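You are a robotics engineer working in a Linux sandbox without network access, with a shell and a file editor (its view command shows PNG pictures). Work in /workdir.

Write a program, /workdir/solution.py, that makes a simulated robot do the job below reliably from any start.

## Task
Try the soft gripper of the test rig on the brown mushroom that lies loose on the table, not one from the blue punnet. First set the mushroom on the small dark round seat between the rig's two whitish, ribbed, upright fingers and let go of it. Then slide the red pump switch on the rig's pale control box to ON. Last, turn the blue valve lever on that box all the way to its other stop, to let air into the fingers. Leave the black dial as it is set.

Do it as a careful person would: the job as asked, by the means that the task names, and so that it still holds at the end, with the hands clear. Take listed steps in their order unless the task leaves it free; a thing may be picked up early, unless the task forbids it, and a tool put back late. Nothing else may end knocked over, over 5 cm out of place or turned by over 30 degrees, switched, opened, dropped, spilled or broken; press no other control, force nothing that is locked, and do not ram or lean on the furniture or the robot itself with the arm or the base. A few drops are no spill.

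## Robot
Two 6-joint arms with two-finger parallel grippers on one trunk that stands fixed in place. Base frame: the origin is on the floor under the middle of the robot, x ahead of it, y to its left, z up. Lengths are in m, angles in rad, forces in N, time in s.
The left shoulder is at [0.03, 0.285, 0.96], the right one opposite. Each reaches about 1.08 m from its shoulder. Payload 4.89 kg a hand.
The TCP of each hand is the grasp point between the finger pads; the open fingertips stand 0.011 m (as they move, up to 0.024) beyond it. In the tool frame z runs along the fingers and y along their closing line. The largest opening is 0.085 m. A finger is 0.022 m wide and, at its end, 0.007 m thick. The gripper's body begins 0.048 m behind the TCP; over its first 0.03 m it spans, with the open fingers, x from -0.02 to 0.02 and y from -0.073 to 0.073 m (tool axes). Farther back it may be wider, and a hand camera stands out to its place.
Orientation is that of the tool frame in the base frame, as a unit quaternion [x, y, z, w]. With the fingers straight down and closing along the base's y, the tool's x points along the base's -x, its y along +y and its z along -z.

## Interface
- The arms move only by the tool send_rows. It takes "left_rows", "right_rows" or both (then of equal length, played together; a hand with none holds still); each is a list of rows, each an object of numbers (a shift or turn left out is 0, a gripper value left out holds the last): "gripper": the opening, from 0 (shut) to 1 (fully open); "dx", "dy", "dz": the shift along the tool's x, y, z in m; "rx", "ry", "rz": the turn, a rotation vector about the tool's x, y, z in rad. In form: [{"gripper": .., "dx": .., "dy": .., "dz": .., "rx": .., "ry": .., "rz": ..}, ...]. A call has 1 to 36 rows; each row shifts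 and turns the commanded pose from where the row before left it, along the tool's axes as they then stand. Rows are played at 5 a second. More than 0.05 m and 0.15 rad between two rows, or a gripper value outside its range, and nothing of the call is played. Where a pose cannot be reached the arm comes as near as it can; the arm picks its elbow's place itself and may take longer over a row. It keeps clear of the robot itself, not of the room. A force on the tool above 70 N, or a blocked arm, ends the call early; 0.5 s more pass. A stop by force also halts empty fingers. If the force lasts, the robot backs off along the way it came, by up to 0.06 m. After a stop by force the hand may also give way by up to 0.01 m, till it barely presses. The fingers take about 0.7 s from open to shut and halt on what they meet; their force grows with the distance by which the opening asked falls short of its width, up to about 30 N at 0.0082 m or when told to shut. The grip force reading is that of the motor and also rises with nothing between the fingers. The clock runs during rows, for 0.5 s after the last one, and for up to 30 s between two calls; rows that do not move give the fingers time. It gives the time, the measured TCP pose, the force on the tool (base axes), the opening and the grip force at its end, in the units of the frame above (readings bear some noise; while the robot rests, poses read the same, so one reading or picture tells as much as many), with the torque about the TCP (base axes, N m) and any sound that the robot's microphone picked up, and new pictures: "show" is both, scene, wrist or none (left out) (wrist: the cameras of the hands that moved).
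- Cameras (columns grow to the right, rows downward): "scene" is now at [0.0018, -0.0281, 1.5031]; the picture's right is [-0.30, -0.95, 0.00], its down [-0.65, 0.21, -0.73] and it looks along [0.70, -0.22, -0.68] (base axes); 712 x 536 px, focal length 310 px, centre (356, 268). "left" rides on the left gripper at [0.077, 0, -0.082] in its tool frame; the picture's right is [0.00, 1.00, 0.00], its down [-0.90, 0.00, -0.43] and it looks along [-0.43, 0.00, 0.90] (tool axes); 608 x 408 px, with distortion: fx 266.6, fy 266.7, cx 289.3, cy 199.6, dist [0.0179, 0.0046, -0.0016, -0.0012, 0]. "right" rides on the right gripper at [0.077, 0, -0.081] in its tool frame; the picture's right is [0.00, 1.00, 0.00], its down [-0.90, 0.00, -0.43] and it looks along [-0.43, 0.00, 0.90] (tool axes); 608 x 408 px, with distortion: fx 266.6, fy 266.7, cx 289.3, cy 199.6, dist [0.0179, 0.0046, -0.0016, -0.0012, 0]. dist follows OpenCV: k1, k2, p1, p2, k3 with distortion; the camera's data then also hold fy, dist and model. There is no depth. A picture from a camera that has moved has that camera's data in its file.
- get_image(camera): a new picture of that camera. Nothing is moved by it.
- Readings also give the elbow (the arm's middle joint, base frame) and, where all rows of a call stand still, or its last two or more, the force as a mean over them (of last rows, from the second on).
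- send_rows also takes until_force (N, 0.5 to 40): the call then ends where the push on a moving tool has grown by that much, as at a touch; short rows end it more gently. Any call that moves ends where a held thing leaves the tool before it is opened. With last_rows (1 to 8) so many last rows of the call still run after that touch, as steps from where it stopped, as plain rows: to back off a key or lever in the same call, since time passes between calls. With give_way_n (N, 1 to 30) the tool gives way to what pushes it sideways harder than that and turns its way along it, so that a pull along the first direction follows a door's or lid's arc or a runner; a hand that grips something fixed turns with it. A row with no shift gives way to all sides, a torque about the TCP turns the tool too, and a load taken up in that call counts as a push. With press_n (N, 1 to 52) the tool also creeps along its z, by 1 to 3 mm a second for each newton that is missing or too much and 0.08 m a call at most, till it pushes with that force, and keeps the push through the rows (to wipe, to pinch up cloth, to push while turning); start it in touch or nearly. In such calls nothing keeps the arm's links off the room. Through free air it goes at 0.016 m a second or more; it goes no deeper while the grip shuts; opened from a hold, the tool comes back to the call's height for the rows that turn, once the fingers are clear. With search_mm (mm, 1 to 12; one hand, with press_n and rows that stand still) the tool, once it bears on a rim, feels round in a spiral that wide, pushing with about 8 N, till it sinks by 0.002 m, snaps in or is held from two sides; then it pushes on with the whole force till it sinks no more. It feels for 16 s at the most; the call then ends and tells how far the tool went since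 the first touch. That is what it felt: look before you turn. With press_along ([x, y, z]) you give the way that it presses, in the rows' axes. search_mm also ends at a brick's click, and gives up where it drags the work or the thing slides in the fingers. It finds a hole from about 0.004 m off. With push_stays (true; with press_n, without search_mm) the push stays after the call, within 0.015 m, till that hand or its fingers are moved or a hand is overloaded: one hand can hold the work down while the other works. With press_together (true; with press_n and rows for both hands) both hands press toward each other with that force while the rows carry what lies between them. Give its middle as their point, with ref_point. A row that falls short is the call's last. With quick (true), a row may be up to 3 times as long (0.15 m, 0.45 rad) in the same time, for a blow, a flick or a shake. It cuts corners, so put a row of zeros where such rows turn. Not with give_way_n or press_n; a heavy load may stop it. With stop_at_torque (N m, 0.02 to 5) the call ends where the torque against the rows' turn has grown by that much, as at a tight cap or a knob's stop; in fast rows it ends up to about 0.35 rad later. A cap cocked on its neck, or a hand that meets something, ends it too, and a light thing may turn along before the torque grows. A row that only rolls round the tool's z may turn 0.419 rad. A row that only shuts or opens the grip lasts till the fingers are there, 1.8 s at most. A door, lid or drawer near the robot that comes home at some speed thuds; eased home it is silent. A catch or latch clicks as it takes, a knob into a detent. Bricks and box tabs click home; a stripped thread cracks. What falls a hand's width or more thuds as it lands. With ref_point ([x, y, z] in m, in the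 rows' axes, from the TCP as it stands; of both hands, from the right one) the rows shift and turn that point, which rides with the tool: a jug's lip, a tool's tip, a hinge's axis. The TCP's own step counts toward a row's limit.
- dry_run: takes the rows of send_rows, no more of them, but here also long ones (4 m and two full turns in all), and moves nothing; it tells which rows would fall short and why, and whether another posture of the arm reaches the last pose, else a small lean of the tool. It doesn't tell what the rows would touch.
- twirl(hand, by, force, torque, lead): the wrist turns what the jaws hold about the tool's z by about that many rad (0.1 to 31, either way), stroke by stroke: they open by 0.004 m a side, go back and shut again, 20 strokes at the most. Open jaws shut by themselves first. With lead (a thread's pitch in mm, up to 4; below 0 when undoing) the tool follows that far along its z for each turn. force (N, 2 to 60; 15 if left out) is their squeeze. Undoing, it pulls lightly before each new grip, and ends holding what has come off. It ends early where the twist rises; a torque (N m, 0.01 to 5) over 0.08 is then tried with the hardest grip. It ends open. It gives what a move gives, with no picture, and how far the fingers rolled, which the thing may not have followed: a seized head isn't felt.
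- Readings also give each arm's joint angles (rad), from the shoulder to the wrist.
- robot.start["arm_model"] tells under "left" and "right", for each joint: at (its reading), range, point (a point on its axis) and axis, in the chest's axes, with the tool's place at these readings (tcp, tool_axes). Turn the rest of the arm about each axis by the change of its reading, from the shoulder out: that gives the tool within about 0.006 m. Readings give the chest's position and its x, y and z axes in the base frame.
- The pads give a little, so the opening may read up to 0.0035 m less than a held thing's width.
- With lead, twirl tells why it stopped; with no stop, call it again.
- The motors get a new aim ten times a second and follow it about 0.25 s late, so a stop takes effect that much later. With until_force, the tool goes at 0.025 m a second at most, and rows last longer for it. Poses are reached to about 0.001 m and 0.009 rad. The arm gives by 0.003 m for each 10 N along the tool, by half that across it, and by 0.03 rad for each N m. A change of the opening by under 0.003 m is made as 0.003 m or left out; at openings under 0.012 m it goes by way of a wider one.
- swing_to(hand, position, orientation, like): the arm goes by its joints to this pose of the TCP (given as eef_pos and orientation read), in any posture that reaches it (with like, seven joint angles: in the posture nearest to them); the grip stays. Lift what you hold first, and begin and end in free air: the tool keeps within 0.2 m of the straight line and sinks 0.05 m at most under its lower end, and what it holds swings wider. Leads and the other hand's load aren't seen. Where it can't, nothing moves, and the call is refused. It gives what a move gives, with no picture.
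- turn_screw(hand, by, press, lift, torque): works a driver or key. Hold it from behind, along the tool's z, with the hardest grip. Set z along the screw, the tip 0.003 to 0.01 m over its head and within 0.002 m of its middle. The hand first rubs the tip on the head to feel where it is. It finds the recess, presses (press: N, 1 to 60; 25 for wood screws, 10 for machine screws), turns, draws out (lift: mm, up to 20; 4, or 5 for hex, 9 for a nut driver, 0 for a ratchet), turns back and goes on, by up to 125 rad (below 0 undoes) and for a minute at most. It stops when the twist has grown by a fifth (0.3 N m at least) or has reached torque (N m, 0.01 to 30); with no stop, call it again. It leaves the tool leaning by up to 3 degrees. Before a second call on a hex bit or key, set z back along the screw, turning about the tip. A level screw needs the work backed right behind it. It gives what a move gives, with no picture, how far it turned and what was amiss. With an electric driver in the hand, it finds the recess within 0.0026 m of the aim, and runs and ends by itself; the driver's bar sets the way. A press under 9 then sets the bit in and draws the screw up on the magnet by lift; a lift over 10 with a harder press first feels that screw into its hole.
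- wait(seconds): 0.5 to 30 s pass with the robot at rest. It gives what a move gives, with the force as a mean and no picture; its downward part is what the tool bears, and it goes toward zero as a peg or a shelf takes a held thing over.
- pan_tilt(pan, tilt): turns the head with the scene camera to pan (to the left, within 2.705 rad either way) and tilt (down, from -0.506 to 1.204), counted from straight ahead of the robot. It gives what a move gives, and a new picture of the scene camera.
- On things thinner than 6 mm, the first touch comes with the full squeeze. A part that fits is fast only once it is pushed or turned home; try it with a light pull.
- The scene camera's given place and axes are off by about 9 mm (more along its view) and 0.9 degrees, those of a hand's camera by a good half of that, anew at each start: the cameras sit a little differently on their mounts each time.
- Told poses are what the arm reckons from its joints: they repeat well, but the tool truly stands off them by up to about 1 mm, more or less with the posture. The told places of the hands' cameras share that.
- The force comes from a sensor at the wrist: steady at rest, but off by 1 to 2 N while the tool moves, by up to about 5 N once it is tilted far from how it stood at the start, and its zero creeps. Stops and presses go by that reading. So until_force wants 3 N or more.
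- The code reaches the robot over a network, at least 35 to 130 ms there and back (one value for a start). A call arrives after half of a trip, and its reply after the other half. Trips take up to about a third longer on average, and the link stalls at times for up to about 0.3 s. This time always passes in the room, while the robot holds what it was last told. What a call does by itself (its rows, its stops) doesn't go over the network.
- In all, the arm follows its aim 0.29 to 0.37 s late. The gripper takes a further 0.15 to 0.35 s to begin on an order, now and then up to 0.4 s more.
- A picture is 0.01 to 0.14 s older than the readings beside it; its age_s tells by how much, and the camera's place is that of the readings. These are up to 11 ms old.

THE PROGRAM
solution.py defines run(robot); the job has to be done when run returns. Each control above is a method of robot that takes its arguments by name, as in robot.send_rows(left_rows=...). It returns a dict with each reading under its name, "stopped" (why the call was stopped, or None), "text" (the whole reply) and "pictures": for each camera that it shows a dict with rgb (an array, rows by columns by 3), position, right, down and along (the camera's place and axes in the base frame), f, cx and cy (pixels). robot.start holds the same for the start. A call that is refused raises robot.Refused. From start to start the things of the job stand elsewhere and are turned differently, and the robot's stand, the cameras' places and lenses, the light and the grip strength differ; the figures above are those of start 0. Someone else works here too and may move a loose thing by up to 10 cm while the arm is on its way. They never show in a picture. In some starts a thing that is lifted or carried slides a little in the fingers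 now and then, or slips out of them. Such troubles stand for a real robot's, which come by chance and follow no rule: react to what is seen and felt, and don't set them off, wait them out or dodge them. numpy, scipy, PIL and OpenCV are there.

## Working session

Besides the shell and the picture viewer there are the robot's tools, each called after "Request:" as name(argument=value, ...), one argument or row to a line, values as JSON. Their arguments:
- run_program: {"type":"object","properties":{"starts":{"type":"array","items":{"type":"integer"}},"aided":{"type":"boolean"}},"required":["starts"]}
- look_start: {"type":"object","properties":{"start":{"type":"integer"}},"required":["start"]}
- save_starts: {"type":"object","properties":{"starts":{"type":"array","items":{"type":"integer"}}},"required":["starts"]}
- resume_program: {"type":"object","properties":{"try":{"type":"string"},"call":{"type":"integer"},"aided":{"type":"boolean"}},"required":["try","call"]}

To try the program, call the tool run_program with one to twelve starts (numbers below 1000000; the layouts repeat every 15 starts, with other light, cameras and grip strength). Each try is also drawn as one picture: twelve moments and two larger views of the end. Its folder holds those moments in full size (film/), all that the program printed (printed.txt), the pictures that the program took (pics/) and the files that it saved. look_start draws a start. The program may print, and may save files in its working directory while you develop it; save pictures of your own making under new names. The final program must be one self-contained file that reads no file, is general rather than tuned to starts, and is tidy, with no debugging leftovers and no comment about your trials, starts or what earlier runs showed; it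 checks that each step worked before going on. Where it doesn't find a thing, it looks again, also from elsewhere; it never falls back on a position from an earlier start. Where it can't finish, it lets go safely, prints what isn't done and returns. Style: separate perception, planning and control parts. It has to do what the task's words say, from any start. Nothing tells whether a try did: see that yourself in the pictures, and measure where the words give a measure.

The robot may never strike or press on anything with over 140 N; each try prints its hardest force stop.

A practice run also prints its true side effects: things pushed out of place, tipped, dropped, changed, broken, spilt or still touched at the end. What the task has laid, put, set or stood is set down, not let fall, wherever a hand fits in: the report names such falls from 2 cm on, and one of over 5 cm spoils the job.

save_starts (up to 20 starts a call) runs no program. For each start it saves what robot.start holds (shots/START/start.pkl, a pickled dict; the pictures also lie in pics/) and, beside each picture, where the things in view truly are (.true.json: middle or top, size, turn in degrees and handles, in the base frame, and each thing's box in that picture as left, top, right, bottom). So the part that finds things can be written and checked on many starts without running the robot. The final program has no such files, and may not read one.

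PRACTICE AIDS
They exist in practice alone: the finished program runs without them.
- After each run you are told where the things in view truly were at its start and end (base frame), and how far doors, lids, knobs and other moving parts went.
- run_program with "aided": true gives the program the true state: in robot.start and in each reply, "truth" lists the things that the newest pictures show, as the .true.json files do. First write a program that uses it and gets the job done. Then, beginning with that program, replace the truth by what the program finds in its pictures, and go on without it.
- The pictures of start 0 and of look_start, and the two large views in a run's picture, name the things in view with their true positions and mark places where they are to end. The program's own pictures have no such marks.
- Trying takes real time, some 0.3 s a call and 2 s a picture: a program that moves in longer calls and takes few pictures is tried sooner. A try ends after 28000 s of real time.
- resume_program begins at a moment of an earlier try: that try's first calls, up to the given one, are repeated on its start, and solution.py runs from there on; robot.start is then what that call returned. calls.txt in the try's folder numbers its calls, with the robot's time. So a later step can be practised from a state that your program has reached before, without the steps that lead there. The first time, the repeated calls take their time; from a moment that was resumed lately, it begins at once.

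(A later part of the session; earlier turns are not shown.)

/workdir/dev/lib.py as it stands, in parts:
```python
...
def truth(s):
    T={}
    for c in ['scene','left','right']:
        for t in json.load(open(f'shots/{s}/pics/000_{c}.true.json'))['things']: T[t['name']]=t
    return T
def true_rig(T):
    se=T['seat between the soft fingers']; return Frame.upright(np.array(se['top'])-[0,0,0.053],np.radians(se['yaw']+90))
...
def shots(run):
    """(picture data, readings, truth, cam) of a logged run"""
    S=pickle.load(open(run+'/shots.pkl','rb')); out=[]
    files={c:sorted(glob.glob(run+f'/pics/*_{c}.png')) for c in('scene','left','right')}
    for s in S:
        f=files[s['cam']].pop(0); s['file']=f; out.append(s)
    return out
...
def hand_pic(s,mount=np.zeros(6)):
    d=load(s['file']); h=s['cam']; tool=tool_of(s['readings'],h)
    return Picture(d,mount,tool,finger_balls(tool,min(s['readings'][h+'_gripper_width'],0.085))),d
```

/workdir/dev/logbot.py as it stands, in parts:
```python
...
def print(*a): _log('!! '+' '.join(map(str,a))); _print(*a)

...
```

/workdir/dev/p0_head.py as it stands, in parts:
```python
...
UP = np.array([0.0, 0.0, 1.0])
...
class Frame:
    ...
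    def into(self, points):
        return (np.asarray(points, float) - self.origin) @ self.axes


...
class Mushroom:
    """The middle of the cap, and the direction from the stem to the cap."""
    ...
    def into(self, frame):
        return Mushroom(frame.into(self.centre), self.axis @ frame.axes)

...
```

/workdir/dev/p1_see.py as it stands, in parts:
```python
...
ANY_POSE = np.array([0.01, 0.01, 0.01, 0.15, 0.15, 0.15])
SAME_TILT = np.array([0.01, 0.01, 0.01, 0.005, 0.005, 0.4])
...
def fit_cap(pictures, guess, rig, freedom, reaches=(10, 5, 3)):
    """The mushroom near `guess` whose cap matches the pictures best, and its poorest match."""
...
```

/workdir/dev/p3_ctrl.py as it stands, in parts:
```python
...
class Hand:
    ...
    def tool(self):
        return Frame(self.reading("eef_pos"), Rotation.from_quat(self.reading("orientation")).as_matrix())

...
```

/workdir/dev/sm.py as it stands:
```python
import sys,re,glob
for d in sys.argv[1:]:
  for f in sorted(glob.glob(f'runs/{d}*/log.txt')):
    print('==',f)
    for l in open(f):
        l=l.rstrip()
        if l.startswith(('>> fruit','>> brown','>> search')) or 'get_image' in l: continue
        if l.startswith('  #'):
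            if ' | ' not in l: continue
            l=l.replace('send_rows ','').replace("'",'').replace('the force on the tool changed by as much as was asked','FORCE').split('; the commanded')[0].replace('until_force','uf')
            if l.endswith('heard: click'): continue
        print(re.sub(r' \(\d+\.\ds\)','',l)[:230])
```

```bash
cd /workdir; python3 dev/sm.py 008_start7 | head -90; cat dev/lib.py; ls runs/008_start7 runs/008_start7/pics | head -120
```

```text
== runs/008_start7/log.txt
>> measure_rig [ 0.7054 -0.1505  0.8005] -0.25 err [0.4 -0.5 0.5] -0.25 mount [4.9 -1.4 -2.6 -3.5 0.5 5.7] match 0.81
>> resting_mushroom box c=[0.5256 0.1356 0.8186] tilt=0 az=84 match=0.92 intool=[33.3 3.2 125.5] true c=[0.525, 0.136, 0.819] tilt=0
>> fit_cap box c=[0.5248 0.1351 0.8187] tilt=0 az=97 match=0.71 intool=[-0.0 -1.5 64.9] true c=[0.525, 0.136, 0.819] tilt=0
>> fit_cap box c=[0.5248 0.1349 0.8189] tilt=0 az=103 match=0.63 intool=[-0.8 -0.1 34.6] true c=[0.525, 0.136, 0.819] tilt=0
>> fit_cap box c=[0.5248 0.1359 0.819 ] tilt=1 az=95 match=0.55 intool=[1.3 0.5 5.2] true c=[0.525, 0.136, 0.819] tilt=0
>> fit_cap box c=[0.5256 0.1322 0.8314] tilt=18 az=108 match=0.96 intool=[-1.3 -0.1 9.3] true c=[0.525, 0.136, 0.835] tilt=0
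  #33 {left_rows: 13} t=72.5 p=[0.6974, -0.1495, 0.9024] F=[0.3, -0.1, -0.6] w=0.0433 g=0.2 | stopped in row 13 (left hand): the held thing left the tool
!! Looking again: the left hand did not get there (stopped in row 13 (left hand): the held thing left the tool; the commanded pose is now the measured one).
>> fit_cap box c=[ 0.6916 -0.1542  0.8895] tilt=0 az=-165 match=0.02 intool=[1.6 6.2 9.9] true c=[0.595, -0.066, 0.819] tilt=176
>> resting_mushroom box c=[ 0.5956 -0.0666  0.8115] tilt=0 az=89 match=0.88 intool=[55.6 7.0 185.4] true c=[0.595, -0.066, 0.819] tilt=176
>> fit_cap box c=[ 0.5944 -0.0661  0.8117] tilt=0 az=104 match=0.88 intool=[1.4 -0.2 65.0] true c=[0.595, -0.066, 0.819] tilt=176
>> fit_cap box c=[ 0.5942 -0.0657  0.8117] tilt=0 az=67 match=0.83 intool=[0.4 0.0 35.1] true c=[0.595, -0.066, 0.819] tilt=176
>> fit_cap box c=[ 0.5941 -0.0659  0.8115] tilt=0 az=20 match=0.72 intool=[-0.3 0.0 5.2] true c=[0.595, -0.066, 0.819] tilt=176
>> fit_cap box c=[ 0.5962 -0.0677  0.8227] tilt=3 az=172 match=0.79 intool=[-2.8 -0.6 9.9] true c=[0.594, -0.066, 0.834] tilt=176
>> fit_cap box c=[ 0.7051 -0.1491  0.8874] tilt=8 az=-103 match=0.72 intool=[-3.6 -0.5 12.5] true c=[0.704, -0.152, 0.901] tilt=178
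>> resting_mushroom box c=[ 0.7051 -0.1542  0.8652] tilt=0 az=-169 match=0.84 intool=[43.7 2.0 132.9] true c=[0.705, -0.154, 0.873] tilt=179
>> fit_cap box c=[ 0.7047 -0.1549  0.8652] tilt=0 az=-168 match=0.90 intool=[1.5 -0.7 65.3] true c=[0.705, -0.154, 0.873] tilt=179
>> fit_cap box c=[ 0.7049 -0.1556  0.8652] tilt=0 az=-167 match=0.77 intool=[0.2 -0.3 35.8] true c=[0.705, -0.154, 0.873] tilt=179
>> fit_cap box c=[ 0.7047 -0.1565  0.8652] tilt=0 az=-174 match=0.96 intool=[-0.5 0.3 5.5] true c=[0.705, -0.154, 0.873] tilt=179
>> fit_cap box c=[ 0.7055 -0.159   0.8777] tilt=2 az=-149 match=0.65 intool=[-2.9 1.5 9.5] true c=[0.704, -0.154, 0.888] tilt=179
>> fit_cap box c=[ 0.7048 -0.1467  0.8925] tilt=7 az=156 match=0.69 intool=[0.7 -0.0 7.0] true c=[0.705, -0.145, 0.901] tilt=177
>> resting_mushroom box c=[ 0.7064 -0.15    0.8653] tilt=0 az=137 match=0.91 intool=[37.2 11.9 131.4] true c=[0.706, -0.15, 0.873] tilt=177
>> fit_cap box c=[ 0.7063 -0.1503  0.8653] tilt=0 az=160 match=0.94 intool=[0.4 -0.5 65.0] true c=[0.706, -0.15, 0.873] tilt=177
>> fit_cap box c=[ 0.7067 -0.1504  0.8653] tilt=0 az=160 match=0.90 intool=[0.3 0.7 35.3] true c=[0.706, -0.15, 0.873] tilt=177
>> fit_cap box c=[ 0.7065 -0.1509  0.8652] tilt=0 az=162 match=0.56 intool=[-0.3 -0.3 5.3] true c=[0.706, -0.15, 0.873] tilt=177
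>> fit_cap box c=[ 0.707  -0.155   0.8755] tilt=5 az=121 match=0.67 intool=[-4.3 0.4 10.9] true c=[0.707, -0.15, 0.888] tilt=177
>> fit_cap box c=[ 0.7045 -0.1535  0.8916] tilt=14 az=-48 match=0.66 intool=[-0.4 -0.7 9.9] true c=[0.704, -0.155, 0.903] tilt=174
>> resting_mushroom box c=[ 0.7029 -0.1536  0.8655] tilt=0 az=62 match=0.86 intool=[44.6 9.6 128.2] true c=[0.703, -0.152, 0.873] tilt=171
>> fit_cap box c=[ 0.7025 -0.1536  0.8655] tilt=0 az=72 match=0.86 intool=[1.5 -0.7 65.7] true c=[0.703, -0.152, 0.873] tilt=171
>> fit_cap box c=[ 0.7024 -0.1533  0.8654] tilt=0 az=66 match=0.83 intool=[1.8 0.2 35.1] true c=[0.703, -0.152, 0.873] tilt=171
>> fit_cap box c=[ 0.7029 -0.1536  0.8655] tilt=0 az=62 match=0.00 intool=[-0.3 0.5 6.2] true c=[0.703, -0.152, 0.873] tilt=171
!! Looking again: the mushroom is no longer where it was.
>> measure_rig [ 0.7067 -0.1502  0.802 ] -0.17 err [1.7 -0.2 2.0] -0.17 mount [4.2 -0.7 1.0 -6.5 5.8 -3.5] match 0.74
>> resting_mushroom box c=[ 0.7039 -0.1521  0.8672] tilt=0 az=84 match=0.91 intool=[38.6 2.5 131.1] true c=[0.703, -0.152, 0.873] tilt=171
>> fit_cap box c=[ 0.7026 -0.1526  0.8672] tilt=0 az=103 match=0.87 intool=[-0.9 -3.6 64.8] true c=[0.703, -0.152, 0.873] tilt=171
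>> fit_cap box c=[ 0.7024 -0.1521  0.8671] tilt=0 az=96 match=0.81 intool=[1.6 -0.5 35.7] true c=[0.703, -0.152, 0.873] tilt=171
>> fit_cap box c=[ 0.7039 -0.1521  0.8672] tilt=0 az=84 match=0.00 intool=[0.1 1.7 5.3] true c=[0.703, -0.152, 0.873] tilt=171
!! Looking again: the mushroom is no longer where it was.
>> resting_mushroom box c=[ 0.7034 -0.1534  0.8649] tilt=0 az=68 match=0.84 intool=[34.9 -14.9 133.2] true c=[0.703, -0.152, 0.873] tilt=171
>> fit_cap box c=[ 0.7028 -0.1534  0.8648] tilt=0 az=70 match=0.86 intool=[0.3 -1.7 69.5] true c=[0.703, -0.152, 0.873] tilt=171
>> fit_cap box c=[ 0.7027 -0.1533  0.8648] tilt=0 az=82 match=0.80 intool=[0.2 -1.2 39.1] true c=[0.703, -0.152, 0.873] tilt=171
>> fit_cap box c=[ 0.7029 -0.1533  0.8649] tilt=0 az=75 match=0.73 intool=[0.2 -0.2 9.1] true c=[0.703, -0.152, 0.873] tilt=171
>> fit_cap box c=[ 0.703  -0.1565  0.8768] tilt=18 az=90 match=0.72 intool=[-2.0 -0.4 13.0] true c=[0.703, -0.152, 0.888] tilt=171
  #226 {left_rows: 36} t=464.1 p=[0.4185, -0.1766, 0.934] F=[-0.3, -0.8, -0.1] w=0.0428 g=0.1 | heard: thud | stopped in row 16 (left hand): the held thing left the tool
!! Looking again: the left hand did not get there (stopped in row 16 (left hand): the held thing left the tool; the commanded pose is now the measured one).
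>> fit_cap box c=[ 0.4141 -0.1695  0.9288] tilt=21 az=85 match=0.18 intool=[8.8 -3.6 1.5] true c=[0.459, -0.188, 0.819] tilt=176
>> resting_mushroom box c=[ 0.4591 -0.1882  0.8119] tilt=0 az=50 match=0.91 intool=[37.1 34.7 186.9] true c=[0.459, -0.188, 0.819] tilt=176
>> fit_cap box c=[ 0.4589 -0.1878  0.8118] tilt=0 az=45 match=0.79 intool=[2.4 1.3 70.0] true c=[0.459, -0.188, 0.819] tilt=176
>> fit_cap box c=[ 0.4591 -0.1877  0.8118] tilt=0 az=43 match=0.73 intool=[0.4 1.1 39.8] true c=[0.459, -0.188, 0.819] tilt=176
>> fit_cap box c=[ 0.4586 -0.1866  0.8118] tilt=0 az=62 match=0.66 intool=[1.4 0.2 9.9] true c=[0.459, -0.188, 0.819] tilt=176
>> fit_cap box c=[ 0.4605 -0.1932  0.8223] tilt=13 az=85 match=0.78 intool=[-3.8 -0.7 15.5] true c=[0.459, -0.188, 0.834] tilt=176
>> fit_cap box c=[ 0.7068 -0.1519  0.888 ] tilt=8 az=125 match=0.74 intool=[-6.4 -0.5 18.5] true c=[0.708, -0.147, 0.904] tilt=170
!! Looking again: the mushroom cannot be set down as it is held.
>> fit_cap box c=[ 0.7068 -0.1525  0.8874] tilt=10 az=122 match=0.73 intool=[-6.9 -0.5 19.2] true c=[0.708, -0.147, 0.904] tilt=170
>> fit_cap box c=[ 0.5881 -0.0878  0.8399] tilt=8 az=-91 match=0.77 intool=[-5.0 -0.2 16.7] true c=[0.59, -0.086, 0.854] tilt=167
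>> resting_mushroom box c=[ 0.5925 -0.0826  0.8118] tilt=0 az=32 match=0.86 intool=[27.7 -8.5 133.7] true c=[0.592, -0.082, 0.819] tilt=176
>> fit_cap box c=[ 0.5908 -0.0825  0.8118] tilt=0 az=25 match=0.90 intool=[3.8 -2.9 69.7] true c=[0.592, -0.082, 0.819] tilt=176
>> fit_cap box c=[ 0.5909 -0.082   0.8119] tilt=0 az=37 match=0.86 intool=[0.5 -0.4 40.3] true c=[0.592, -0.082, 0.819] tilt=176
>> fit_cap box c=[ 0.5907 -0.0816  0.8117] tilt=0 az=-11 match=0.79 intool=[0.3 0.1 10.0] true c=[0.592, -0.082, 0.819] tilt=176
>> fit_cap box c=[ 0.5959 -0.0856  0.8224] tilt=5 az=135 match=0.84 intool=[-4.6 -0.4 16.2] true c=[0.593, -0.082, 0.835] tilt=176
  #287 {left_rows: 20} t=572.6 p=[0.635, -0.1407, 0.9532] F=[-0.9, -2.0, -0.5] w=0.0424 g=0.1 | heard: thud | stopped in row 16 (left hand): the held thing left the tool
!! Looking again: the left hand did not get there (stopped in row 16 (left hand): the held thing left the tool; the commanded pose is now the measured one).
>> fit_cap box c=[ 0.6488 -0.1526  0.9435] tilt=6 az=41 match=0.15 intool=[-13.5 10.9 7.5] true c=[0.591, -0.139, 0.819] tilt=166
>> resting_mushroom box c=[ 0.5915 -0.1393  0.8135] tilt=0 az=121 match=0.79 intool=[36.6 -13.4 129.9] true c=[0.591, -0.139, 0.819] tilt=166
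>> fit_cap box c=[ 0.5911 -0.139   0.8138] tilt=0 az=127 match=0.81 intool=[-0.2 0.2 64.2] true c=[0.591, -0.139, 0.819] tilt=166
>> fit_cap box c=[ 0.5904 -0.1385  0.8139] tilt=1 az=126 match=0.83 intool=[0.7 -0.3 35.0] true c=[0.591, -0.139, 0.819] tilt=166
>> fit_cap box c=[ 0.5896 -0.1377  0.8137] tilt=1 az=142 match=0.68 intool=[2.1 0.0 5.2] true c=[0.591, -0.139, 0.819] tilt=166
>> fit_cap box c=[ 0.5933 -0.1407  0.8244] tilt=16 az=169 match=0.90 intool=[-2.4 -0.5 10.2] true c=[0.591, -0.139, 0.834] tilt=166
  #312 {left_rows: 36} t=613.5 p=[0.6473, -0.1481, 0.9284] F=[-0.5, -1.3, -0.2] w=0.0437 g=0.2 | heard: thud | stopped in row 36 (left hand): the held thing left the tool
!! Looking again: the left hand did not get there (stopped in row 36 (left hand): the held thing left the tool; the commanded pose is now the measured one).
>> fit_cap box c=[ 0.6486 -0.1465  0.9071] tilt=0 az=-79 match=0.05 intool=[-5.3 1.7 16.5] true c=[0.59, -0.149, 0.819] tilt=166
!! Stopped: the loose mushroom was not found, or could not be brought to the seat. Not done: set the mushroom on the seat; slide the pump switch to ON; turn the valve lever to its other stop; take the hands clear.
import pickle,time,json,glob,sys
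exec(compile(''.join(open(f'dev/{n}.py').read() for n in ('p0_head','p1_see','p2_plan','p3_ctrl','p4_job')),'parts','exec'))
np.set_printoptions(suppress=True,linewidth=200)
def truth(s):
    T={}
    for c in ['scene','left','right']:
        for t in json.load(open(f'shots/{s}/pics/000_{c}.true.json'))['things']: T[t['name']]=t
    return T
def true_rig(T):
    se=T['seat between the soft fingers']; return Frame.upright(np.array(se['top'])-[0,0,0.053],np.radians(se['yaw']+90))
def start(s): return pickle.load(open(f'shots/{s}/start.pkl','rb'))
def tool_of(rd,h): return Frame(np.array(rd[h+'_eef_pos']),Rotation.from_quat(rd[h+'_orientation']).as_matrix())
def load(f):
    d=json.load(open(f.replace('.png','.json'))); d['rgb']=cv2.imread(f)[:,:,::-1].copy(); return d
def shots(run):
    """(picture data, readings, truth, cam) of a logged run"""
    S=pickle.load(open(run+'/shots.pkl','rb')); out=[]
    files={c:sorted(glob.glob(run+f'/pics/*_{c}.png')) for c in('scene','left','right')}
    for s in S:
        f=files[s['cam']].pop(0); s['file']=f; out.append(s)
    return out
def bright(d,g=0.6): return np.ascontiguousarray((255*(d['rgb'][:,:,::-1]/255.)**g).astype(np.uint8))
def draw(im,pic,parts,frame,mount,col=(0,255,0),S=1):
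    for part in parts:
        pts,n=outline(pic,part,frame,mount); px=pic.project(frame.out(pts),mount)
        for p,q in zip(px,n):
            p=(p+0.5)*S-0.5
            if np.all(np.abs(p)<5000): cv2.circle(im,tuple(np.round(p).astype(int)),0 if S==1 else 1,col,-1)
def hand_pic(s,mount=np.zeros(6)):
    d=load(s['file']); h=s['cam']; tool=tool_of(s['readings'],h)
    return Picture(d,mount,tool,finger_balls(tool,min(s['readings'][h+'_gripper_width'],0.085))),d
runs/008_start7:
calls.txt
film
film.png
log.txt
pics
printed.txt
shots.pkl
solution.py

runs/008_start7/pics:
000_left.json
000_left.png
000_right.json
000_right.png
000_scene.json
000_scene.png
004_scene.json
004_scene.png
008_left.json
008_left.png
012_left.json
012_left.png
016_left.json
016_left.png
019_left.json
019_left.png
025_left.json
025_left.png
028_left.json
028_left.png
032_left.json
032_left.png
039_left.json
039_left.png
044_left.json
044_left.png
049_left.json
049_left.png
053_left.json
053_left.png
057_left.json
057_left.png
061_left.json
061_left.png
066_left.json
066_left.png
070_left.json
070_left.png
073_left.json
073_left.png
080_left.json
080_left.png
086_left.json
086_left.png
097_left.json
097_left.png
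101_left.json
101_left.png
104_left.json
104_left.png
108_left.json
108_left.png
113_left.json
113_left.png
116_left.json
116_left.png
119_left.json
119_left.png
126_left.json
126_left.png
129_left.json
129_left.png
140_left.json
140_left.png
143_left.json
143_left.png
148_left.json
148_left.png
151_left.json
151_left.png
155_left.json
155_left.png
161_left.json
161_left.png
166_left.json
166_left.png
177_left.json
177_left.png
180_left.json
180_left.png
183_left.json
183_left.png
186_left.json
186_left.png
191_left.json
191_left.png
194_left.json
194_left.png
197_left.json
197_left.png
202_left.json
202_left.png
205_left.json
205_left.png
207_scene.json
207_scene.png
208_scene.json
208_scene.png
209_scene.json
209_scene.png
213_right.json
213_right.png
216_right.json
216_right.png
219_right.json
219_right.png
222_right.json
222_right.png
228_left.json
```

```bash
cd /workdir; cat > /tmp/a.py <<'E'
exec(open('dev/lib.py').read())
T=truth(0); rig=true_rig(T)
for n,t in T.items(): print(n, rig.into(t.get('centre',t.get('top',[0,0,0]))).round(3), t.get('size'))
for s in range(15):
    T=truth(s); rig=true_rig(T)
    print(s, rig.origin.round(2), round(np.degrees(rig.heading)), *[f"{n[:10]} {rig.into(t['centre']).round(3)} t{t.get('tilt')}" for n,t in T.items() if n in('brown mushroom',) or 'lime' in n or 'punnet' in n])
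E
python3 /tmp/a.py; python3 dev/sm.py 008_start3 | grep -v "^>> fit_cap.*intool=\[[^ ]* [^ ]* [36][0-9]\." | cut -c1-200
```

```text
brown mushroom [-0.17   0.093  0.019] [0.049, 0.048, 0.038]
seat between the soft fingers [0.    0.    0.053] [0.056, 0.056]
air pump switch [0.162 0.078 0.097] None
air valve [ 0.17  -0.061  0.101] None
tester lever [-0.103 -0.231  0.322] None
force gauge [-0.194 -0.18   0.242] None
finger rig plug [ 0.196 -0.226  0.115] [0.036, 0.04, 0.043]
right soft finger tip [-0.001 -0.046  0.108] None
right soft finger upper link [ 0.    -0.047  0.085] None
right soft finger lower link [ 0.    -0.047  0.062] None
pressure regulator [0.168 0.005 0.098] None
finger rig cord [ 0.154 -0.188  0.018] None
right soft finger root [ 0.    -0.047  0.039] None
left soft finger tip [-0.     0.045  0.108] None
0 [ 0.74 -0.04  0.8 ] -135 brown mush [-0.17   0.093  0.019] t0
1 [ 0.7 -0.1  0.8] 0 brown mush [-0.328  0.286  0.019] t0
2 [0.66 0.   0.8 ] 0 brown mush [-0.206 -0.06   0.019] t0 lime [-0.185  0.292  0.024] tNone
3 [ 0.68 -0.18  0.8 ] -45 brown mush [-0.272  0.41   0.019] t0
4 [ 0.74 -0.04  0.8 ] -135 brown mush [-0.187  0.034  0.019] t0
5 [ 0.68 -0.18  0.8 ] -45 brown mush [-0.295  0.48   0.019] t0
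6 [ 0.67 -0.04  0.8 ] -135 brown mush [-0.229  0.192  0.019] t0
7 [ 0.7  -0.15  0.8 ] 0 brown mush [-0.18   0.286  0.019] t0
8 [0.6  0.03 0.8 ] -135 brown mush [-0.127  0.412  0.019] t0
9 [ 0.66 -0.1   0.8 ] 0 brown mush [-0.313  0.352  0.019] t0 lime [-0.185  0.509  0.024] tNone
10 [ 0.66 -0.15  0.8 ] 0 brown mush [-0.321  0.655  0.019] t0
11 [ 0.66 -0.1   0.8 ] 0 brown mush [-0.33   0.332  0.019] t0
12 [ 0.7  -0.15  0.8 ] 0 brown mush [-0.189  0.429  0.019] t0
13 [0.67 0.03 0.8 ] -135 brown mush [-0.247  0.255  0.019] t0
14 [0.66 0.   0.8 ] 0 brown mush [-0.318  0.119  0.019] t0
== runs/008_start3/log.txt
>> measure_rig [ 0.6768 -0.1797  0.8005] -45.19 err [1.8 0.3 0.5] -0.19 mount [-4.1 2.7 -3.8 -3.9 -6.9 9.1] match 0.81
>> resting_mushroom box c=[0.7736 0.3024 0.8186] tilt=0 az=-139 match=0.86 intool=[34.1 -1.0 123.2] true c=[0.773, 0.302, 0.819] tilt=0
>> fit_cap box c=[0.7722 0.3022 0.8191] tilt=1 az=-151 match=0.64 intool=[1.2 -0.8 5.2] true c=[0.773, 0.302, 0.819] tilt=0
>> fit_cap box c=[0.7726 0.3042 0.8339] tilt=12 az=-176 match=0.93 intool=[0.3 0.8 6.0] true c=[0.772, 0.303, 0.835] tilt=0
  #33 {left_rows: 36} t=56.4 p=[0.7511, 0.2512, 0.8443] F=[0.1, 0.7, 0.1] w=0.044 g=1.6 | stopped in row 7 (left hand): the held thing left the tool
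!! Looking again: the left hand did not get there (stopped in row 7 (left hand): the held thing left the tool; the commanded pose is now the measured one).
>> fit_cap box c=[0.759  0.2518 0.8215] tilt=28 az=119 match=0.98 intool=[-8.0 0.5 19.2] true c=[0.758, 0.251, 0.821] tilt=19
>> fit_cap box c=[ 0.6346 -0.0513  0.8349] tilt=1 az=52 match=0.98 intool=[-8.1 1.0 19.4] true c=[0.634, -0.051, 0.834] tilt=11
>> resting_mushroom box c=[ 0.6361 -0.0534  0.8189] tilt=0 az=126 match=0.81 intool=[31.1 -8.5 124.2] true c=[0.634, -0.054, 0.819] tilt=0
>> fit_cap box c=[ 0.6341 -0.0534  0.8194] tilt=1 az=144 match=0.66 intool=[-0.1 -0.6 5.1] true c=[0.634, -0.054, 0.819] tilt=0
>> fit_cap box c=[ 0.6358 -0.0523  0.8336] tilt=13 az=136 match=0.92 intool=[-1.2 1.0 6.9] true c=[0.634, -0.053, 0.835] tilt=1
>> fit_cap box c=[ 0.6769 -0.1803  0.8871] tilt=9 az=25 match=0.93 intool=[-1.0 1.7 9.6] true c=[0.676, -0.178, 0.891] tilt=13
!! Looking again: the mushroom cannot be set down as it is held.
>> fit_cap box c=[ 0.6768 -0.1804  0.8869] tilt=9 az=23 match=0.93 intool=[-1.1 1.8 9.7] true c=[0.676, -0.178, 0.891] tilt=13
  #72 {left_rows: 32} t=128.0 p=[0.6307, -0.0501, 0.8496] F=[-0.9, -0.2, 0.7] w=0.0436 g=0.1 | stopped in row 32 (left hand): the held thing left the tool
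>> fit_cap box c=[ 0.6271 -0.0554  0.8246] tilt=34 az=-83 match=0.78 intool=[-14.1 -1.3 18.5] true c=[0.624, -0.056, 0.818] tilt=52
>> fit_cap box c=[ 0.6265 -0.0547  0.8218] tilt=51 az=-90 match=0.52 intool=[-15.8 -2.5 21.6] true c=[0.624, -0.056, 0.818] tilt=52
>> resting_mushroom box c=[ 0.6258 -0.057   0.8176] tilt=52 az=-96 match=0.88 intool=[20.9 -31.9 180.8] true c=[0.624, -0.056, 0.818] tilt=52
>> fit_cap box c=[ 0.6257 -0.0563  0.8176] tilt=52 az=-93 match=0.90 intool=[-6.8 1.3 74.0] true c=[0.624, -0.056, 0.818] tilt=52
>> fit_cap box c=[ 0.6256 -0.0563  0.8176] tilt=52 az=-92 match=0.88 intool=[-4.5 1.2 43.4] true c=[0.624, -0.056, 0.818] tilt=52
>> fit_cap box c=[ 0.6256 -0.056   0.8177] tilt=52 az=-94 match=0.78 intool=[-0.3 -0.5 14.9] true c=[0.624, -0.056, 0.818] tilt=52
>> fit_cap box c=[ 0.6273 -0.0565  0.832 ] tilt=56 az=-92 match=0.93 intool=[-0.7 1.7 15.8] true c=[0.626, -0.056, 0.833] tilt=52
>> fit_cap box c=[ 0.6763 -0.1788  0.8899] tilt=0 az=109 match=0.47 intool=[-0.7 0.6 16.2] true c=[0.676, -0.178, 0.891] tilt=9
  #104 {left_rows: 13, uf: 3} t=179.0 p=[0.6829, -0.1723, 0.8897] F=[-0.1, 0.0, 0.8] w=0.0455 g=5.7 | stopped in row 13 (left hand): FORCE
>> resting_mushroom box c=[ 0.6798 -0.1833  0.8708] tilt=0 az=60 match=0.91 intool=[34.6 -5.2 125.1] true c=[0.678, -0.182, 0.873] tilt=0
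>> measure_rig [ 0.6752 -0.1809  0.8019] -44.82 err [0.2 -0.9 1.9] 0.18 mount [-2.7 1.5 -8.6 0.4 3.3 1.4] match 0.74
  #125 {right_rows: 17, uf: 5} t=229.3 p=[0.8395, -0.2372, 0.9194] F=[-0.5, 1.3, 0.0] w=0.0 g=34.1 | stopped in row 9 (right hand): FORCE
>> read_switch 15.2 match 0.60 true 0.016
  #133 {right_rows: 20, uf: 7} t=260.0 p=[0.7256, -0.3396, 0.918] F=[0.4, 0.5, 0.5] w=0.0 g=34.0 | heard: click, click
  #134 {right_rows: 17, uf: 5} t=262.2 p=[0.7257, -0.3409, 0.918] F=[0.2, 2.0, 0.1] w=0.0 g=33.8 | stopped in row 8 (right hand): FORCE
>> read_valve 48.4 match 0.86 true 50.0
!! Done: the mushroom is on the seat, the pump is on and the valve is open.
```

View /workdir/runs/008_start7/pics/004_scene.png

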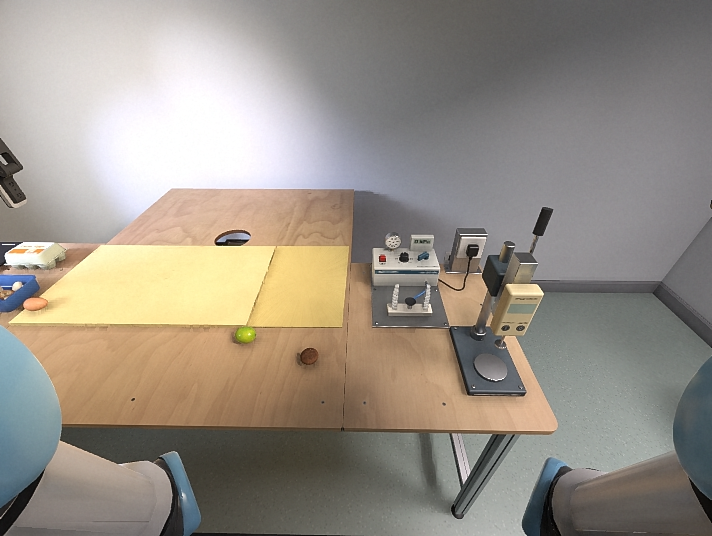

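```bash
cd /workdir; cat > /tmp/b.py <<'E'
exec(open('dev/lib.py').read())
import re
print([truth(s)['brown mushroom']['size'] for s in range(0,20,3)]); print(truth(0)['brown mushroom'])
for run in sorted(glob.glob('runs/008*'))+['runs/004_start1','runs/004_start0']:
    S=shots(run); L=open(run+'/log.txt').read()
    mounts=[np.array(m.split(),float)/1000 for m in re.findall(r'mount \[(.*?)\]',L)]
    first=[s['cam'] for s in S[3:] if s['cam']!='scene'][0]
    print(run)
    for s in S[3:]:
        h=s['cam']
        if h=='scene' or not 0.04<s['readings'][h+'_gripper_width']<0.05: continue
        pic,d=hand_pic(s,mounts[0] if h==first else mounts[1]); rig=true_rig(s['truth']); m=s['truth']['brown mushroom']
        c=np.array(m['centre'])+0.0038*np.cos(np.radians(m['tilt']))*UP
        tc=pic.tool.into(c)
        if abs(tc[2])>0.03 or abs(tc[0])>0.03: continue
        o=f"{s['file'][-12:]} g={s['readings'][h+'_grip_force']:4.1f} w={s['readings'][h+'_gripper_width']} true {(tc*1000).round(1)} tilt {m['tilt']:3d}"
        for fr in (ANY_POSE,SAME_TILT):
            f,match=fit_cap([pic],Mushroom(c,UP),rig,fr,(24,12,6,4))
            o+=f" | err {((pic.tool.into(f.centre)-tc)*1000).round(1)} ax {(f.axis@pic.tool.axes).round(2)[:2]} {match:.2f}"
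        print(o)
E
python3 /tmp/b.py
```

```text
[[0.049, 0.048, 0.038], [0.049, 0.048, 0.038], [0.049, 0.048, 0.038], [0.049, 0.048, 0.038], [0.049, 0.048, 0.038], [0.049, 0.048, 0.038], [0.049, 0.048, 0.038]]
{'name': 'brown mushroom', 'centre': [0.925, 0.016, 0.819], 'size': [0.049, 0.048, 0.038], 'yaw': 110.0, 'tilt': 0, 'foot_top_z': [0.8, 0.838], 'box': [437, 285, 458, 303]}
runs/008_start10
040_left.png g= 4.8 w=0.0459 true [-0.3  0.7  7.4] tilt   0 | err [-2.5  0.1  4. ] ax [0.28 0.05] 0.96 | err [-1.2  0.1  2.3] ax [0.19 0.01] 0.92
045_left.png g= 4.7 w=0.0459 true [0.3 0.3 7.5] tilt   6 | err [-3.8 -0.4  4.7] ax [0.34 0.06] 0.97 | err [-3.2 -0.4  3.9] ax [0.28 0.05] 0.96
runs/008_start13
40_right.png g= 4.9 w=0.0451 true [-0.3  0.1 13.9] tilt   1 | err [-3.8 -0.3  3.7] ax [-0.72  0.02] 0.83 | err [-5.2 -0.1  5.4] ax [-0.65  0.09] 0.73
44_right.png g= 4.8 w=0.0451 true [-0.6 -0.3 13.8] tilt   6 | err [-3.8  0.5  3.5] ax [-0.78 -0.01] 0.76 | err [-4.1  0.6  3.9] ax [-0.73  0.04] 0.78
46_right.png g= 4.5 w=0.0451 true [-0.6 -0.3 13.8] tilt   6 | err [-1.6  0.9  1.1] ax [-0.84  0.01] 0.89 | err [-4.1  0.7  4. ] ax [-0.73  0.04] 0.77
48_right.png g= 5.4 w=0.0451 true [-0.6 -0.3 13.8] tilt   6 | err [-1.9  1.   0.9] ax [-0.74  0.01] 0.78 | err [-4.1  0.8  4. ] ax [-0.73  0.04] 0.77
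50_right.png g= 5.4 w=0.0451 true [-0.6 -0.3 13.8] tilt   6 | err [-3.   0.9  2.3] ax [-0.73  0.01] 0.81 | err [-4.1  0.8  4. ] ax [-0.73  0.04] 0.77
53_right.png g= 5.6 w=0.0451 true [-0.6 -0.3 13.8] tilt   6 | err [-2.1  0.7  1.2] ax [-0.72  0.01] 0.81 | err [-4.1  0.7  4. ] ax [-0.73  0.04] 0.77
85_right.png g= 5.5 w=0.0455 true [-0.6 -0.   6.8] tilt   0 | err [-2.  -0.3  2.9] ax [-0.05  0.08] 0.99 | err [-0.9 -0.3  1.5] ax [-0.1 -0. ] 0.88
89_right.png g= 5.3 w=0.0455 true [-1.   1.   7.6] tilt   6 | err [-1.8 -1.5  2. ] ax [-0.07  0.08] 0.98 | err [-1.9 -1.5  2.1] ax [-0.05  0.08] 0.98
runs/008_start3
040_left.png g= 4.3 w=0.0451 true [ 0.7 -0.2  4.8] tilt   0 | err [-0.4  1.1  1.2] ax [0.19 0.11] 0.93 | err [ 3.1  0.7 -3.5] ax [0.01 0.01] 0.73
043_left.png g= 1.5 w=0.044 true [-7.4 -1.8 19.5] tilt  19 | err [-0.6  2.3 -0.3] ax [0.16 0.46] 0.98 | err [ 4.5 -1.1 -6.3] ax [0.03 0.02] 0.51
047_left.png g= 1.8 w=0.044 true [-7.6  0.7 20.4] tilt  11 | err [-0.5  0.3 -1. ] ax [0.15 0.47] 0.98 | err [-0.7  0.3 -0.8] ax [0.16 0.47] 0.98
080_left.png g= 4.6 w=0.0455 true [ 0.  -0.3  5.4] tilt   1 | err [-1.1  1.3  1.5] ax [0.16 0.16] 0.93 | err [ 1.6  1.2 -2.4] ax [0.   0.01] 0.75
085_left.png g= 4.4 w=0.0455 true [ 0.  -0.1  5.6] tilt  13 | err [-1.   1.8  4.1] ax [0.31 0.21] 0.93 | err [-0.2  1.7  2.2] ax [0.17 0.17] 0.85
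087_left.png g= 4.9 w=0.0455 true [ 0.  -0.1  5.5] tilt  13 | err [-1.   1.8  4.2] ax [0.31 0.21] 0.93 | err [-0.1  1.6  2.2] ax [0.17 0.17] 0.86
091_left.png g= 0.0 w=0.0436 true [-17.6  -6.2  24.2] tilt  52 | err [ 3.1  4.9 -5.4] ax [-0.11  0.6 ] 0.81 | err [-5.6 -1.2  7.2] ax [0.31 0.22] 0.39
093_left.png g= 0.1 w=0.0436 true [-17.6  -6.2  24.2] tilt  52 | err [ 1.8  4.5 -4.2] ax [-0.15  0.61] 0.77 | err [-3.1 -1.7  5. ] ax [0.31 0.22] 0.36
120_left.png g= 5.7 w=0.0455 true [ 2.6 -0.7 16.1] tilt  52 | err [-3.9  2.4  0.6] ax [-0.48  0.17] 0.91 | err [-9.   1.7 11.5] ax [ 0.39 -0.09] 0.34
124_left.png g= 5.4 w=0.0455 true [-1.1 -0.  15. ] tilt   9 | err [ 1.1  0.5 -0.2] ax [-0.51  0.17] 0.73 | err [ 1.2  0.5 -0.4] ax [-0.51  0.17] 0.73
runs/008_start7
039_left.png g= 4.1 w=0.0447 true [1.4 0.4 5.5] tilt   0 | err [-2.6 -0.4  3.8] ax [ 0.3  -0.02] 0.96 | err [ 3.   0.6 -3.5] ax [-0. -0.] 0.68
080_left.png g= 4.2 w=0.0451 true [-0.3 -0.1  6.2] tilt 176 | err [-2.6 -0.5  3.7] ax [ 0.05 -0.02] 0.79 | err [-1.7 -0.4  2.7] ax [ 0. -0.] 0.77
086_left.png g= 5.5 w=0.0451 true [-0.8 -0.2  6.6] tilt 178 | err [-2.3 -0.3  5.4] ax [ 0.16 -0.03] 0.71 | err [-0.1 -0.1  2.6] ax [ 0.05 -0.02] 0.68
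126_left.png g= 4.6 w=0.0451 true [ 1.8 -0.1  6.2] tilt 179 | err [-4.4  1.3  3.2] ax [-0.07 -0.06] 0.64 | err [-5.4  1.8  3.9] ax [-0.1  -0.01] 0.63
129_left.png g= 4.6 w=0.0451 true [2.1 0.6 5.9] tilt 177 | err [-1.4 -0.6  1.2] ax [-0.06 -0.15] 0.69 | err [-3.7  0.4  2.5] ax [-0.12 -0.04] 0.60
161_left.png g= 5.4 w=0.0456 true [0.4 0.4 6. ] tilt 177 | err [-5.  -0.   5.2] ax [ 0.09 -0.04] 0.66 | err [-4.8  0.4  4.3] ax [-0.  0.] 0.65
166_left.png g= 4.5 w=0.0456 true [0.9 0.1 6.1] tilt 174 | err [-1.1 -0.5  3.6] ax [ 0.17 -0.2 ] 0.64 | err [0.  0.4 1.8] ax [ 0.07 -0.05] 0.56
262_left.png g= 5.6 w=0.0451 true [1.4 0.2 9.2] tilt 171 | err [-3.6 -0.6  2.6] ax [0.21 0.27] 0.70 | err [-3.  -0.6  1.4] ax [0.01 0.1 ] 0.55
290_left.png g= 6.6 w=0.0447 true [ 0.2 -0.2 10.8] tilt 176 | err [-4.  -0.5  4.6] ax [0.09 0.04] 0.78 | err [-1.5 -0.5  2. ] ax [-0.1  -0.09] 0.58
293_left.png g= 6.6 w=0.0447 true [-1.  -0.1 10.5] tilt 170 | err [-5.2 -0.4  7.7] ax [ 0.16 -0.06] 0.73 | err [-3.6  0.3  5.8] ax [0.08 0.04] 0.65
295_left.png g= 6.3 w=0.0447 true [-1.  -0.1 10.5] tilt 170 | err [-5.1 -0.4  7.5] ax [ 0.15 -0.07] 0.73 | err [-3.7  0.2  5.9] ax [0.08 0.04] 0.65
298_left.png g= 6.9 w=0.0447 true [-1.   0.4 10.6] tilt 167 | err [-3.8 -0.4  5.8] ax [ 0.05 -0.05] 0.77 | err [-5.7 -0.7  8.2] ax [ 0.19 -0.08] 0.71
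327_left.png g= 8.4 w=0.0451 true [-1.   1.  10.8] tilt 176 | err [-3.7 -1.3  5.4] ax [-0.    0.11] 0.83 | err [-1.8 -1.3  3.2] ax [-0.1  0.1] 0.79
353_left.png g= 6.8 w=0.0456 true [-0.5 -0.2  8. ] tilt 166 | err [-1.9 -0.3  2.2] ax [ 0.23 -0.14] 0.90 | err [ 2.4 -0.  -3.4] ax [-0.   -0.01] 0.71
runs/004_start1
048_left.png g= 1.6 w=0.0471 true [-0.2  0.1  5.2] tilt   0 | err [0.2 0.9 0.5] ax [0.12 0.14] 0.97 | err [ 2.4  0.8 -2.6] ax [0.01 0.  ] 0.75
052_left.png g= 1.5 w=0.0471 true [-0.1  0.2  5.6] tilt  12 | err [-0.9  0.7  2.7] ax [0.25 0.14] 0.95 | err [0.1 0.6 1.3] ax [0.17 0.13] 0.91
runs/004_start0
38_right.png g= 1.0 w=0.0467 true [ 0.6 -0.2  8.9] tilt   1 | err [-0.5  0.3  1.6] ax [-0.32  0.23] 0.98 | err [-1.6  1.   3.2] ax [-0.29  0.11] 0.67
42_right.png g= 1.1 w=0.0467 true [1.  0.1 9.2] tilt   9 | err [ 0.5 -0.3  0.9] ax [-0.35  0.25] 0.97 | err [ 0.7 -0.9  1.8] ax [-0.19  0.22] 0.87
```

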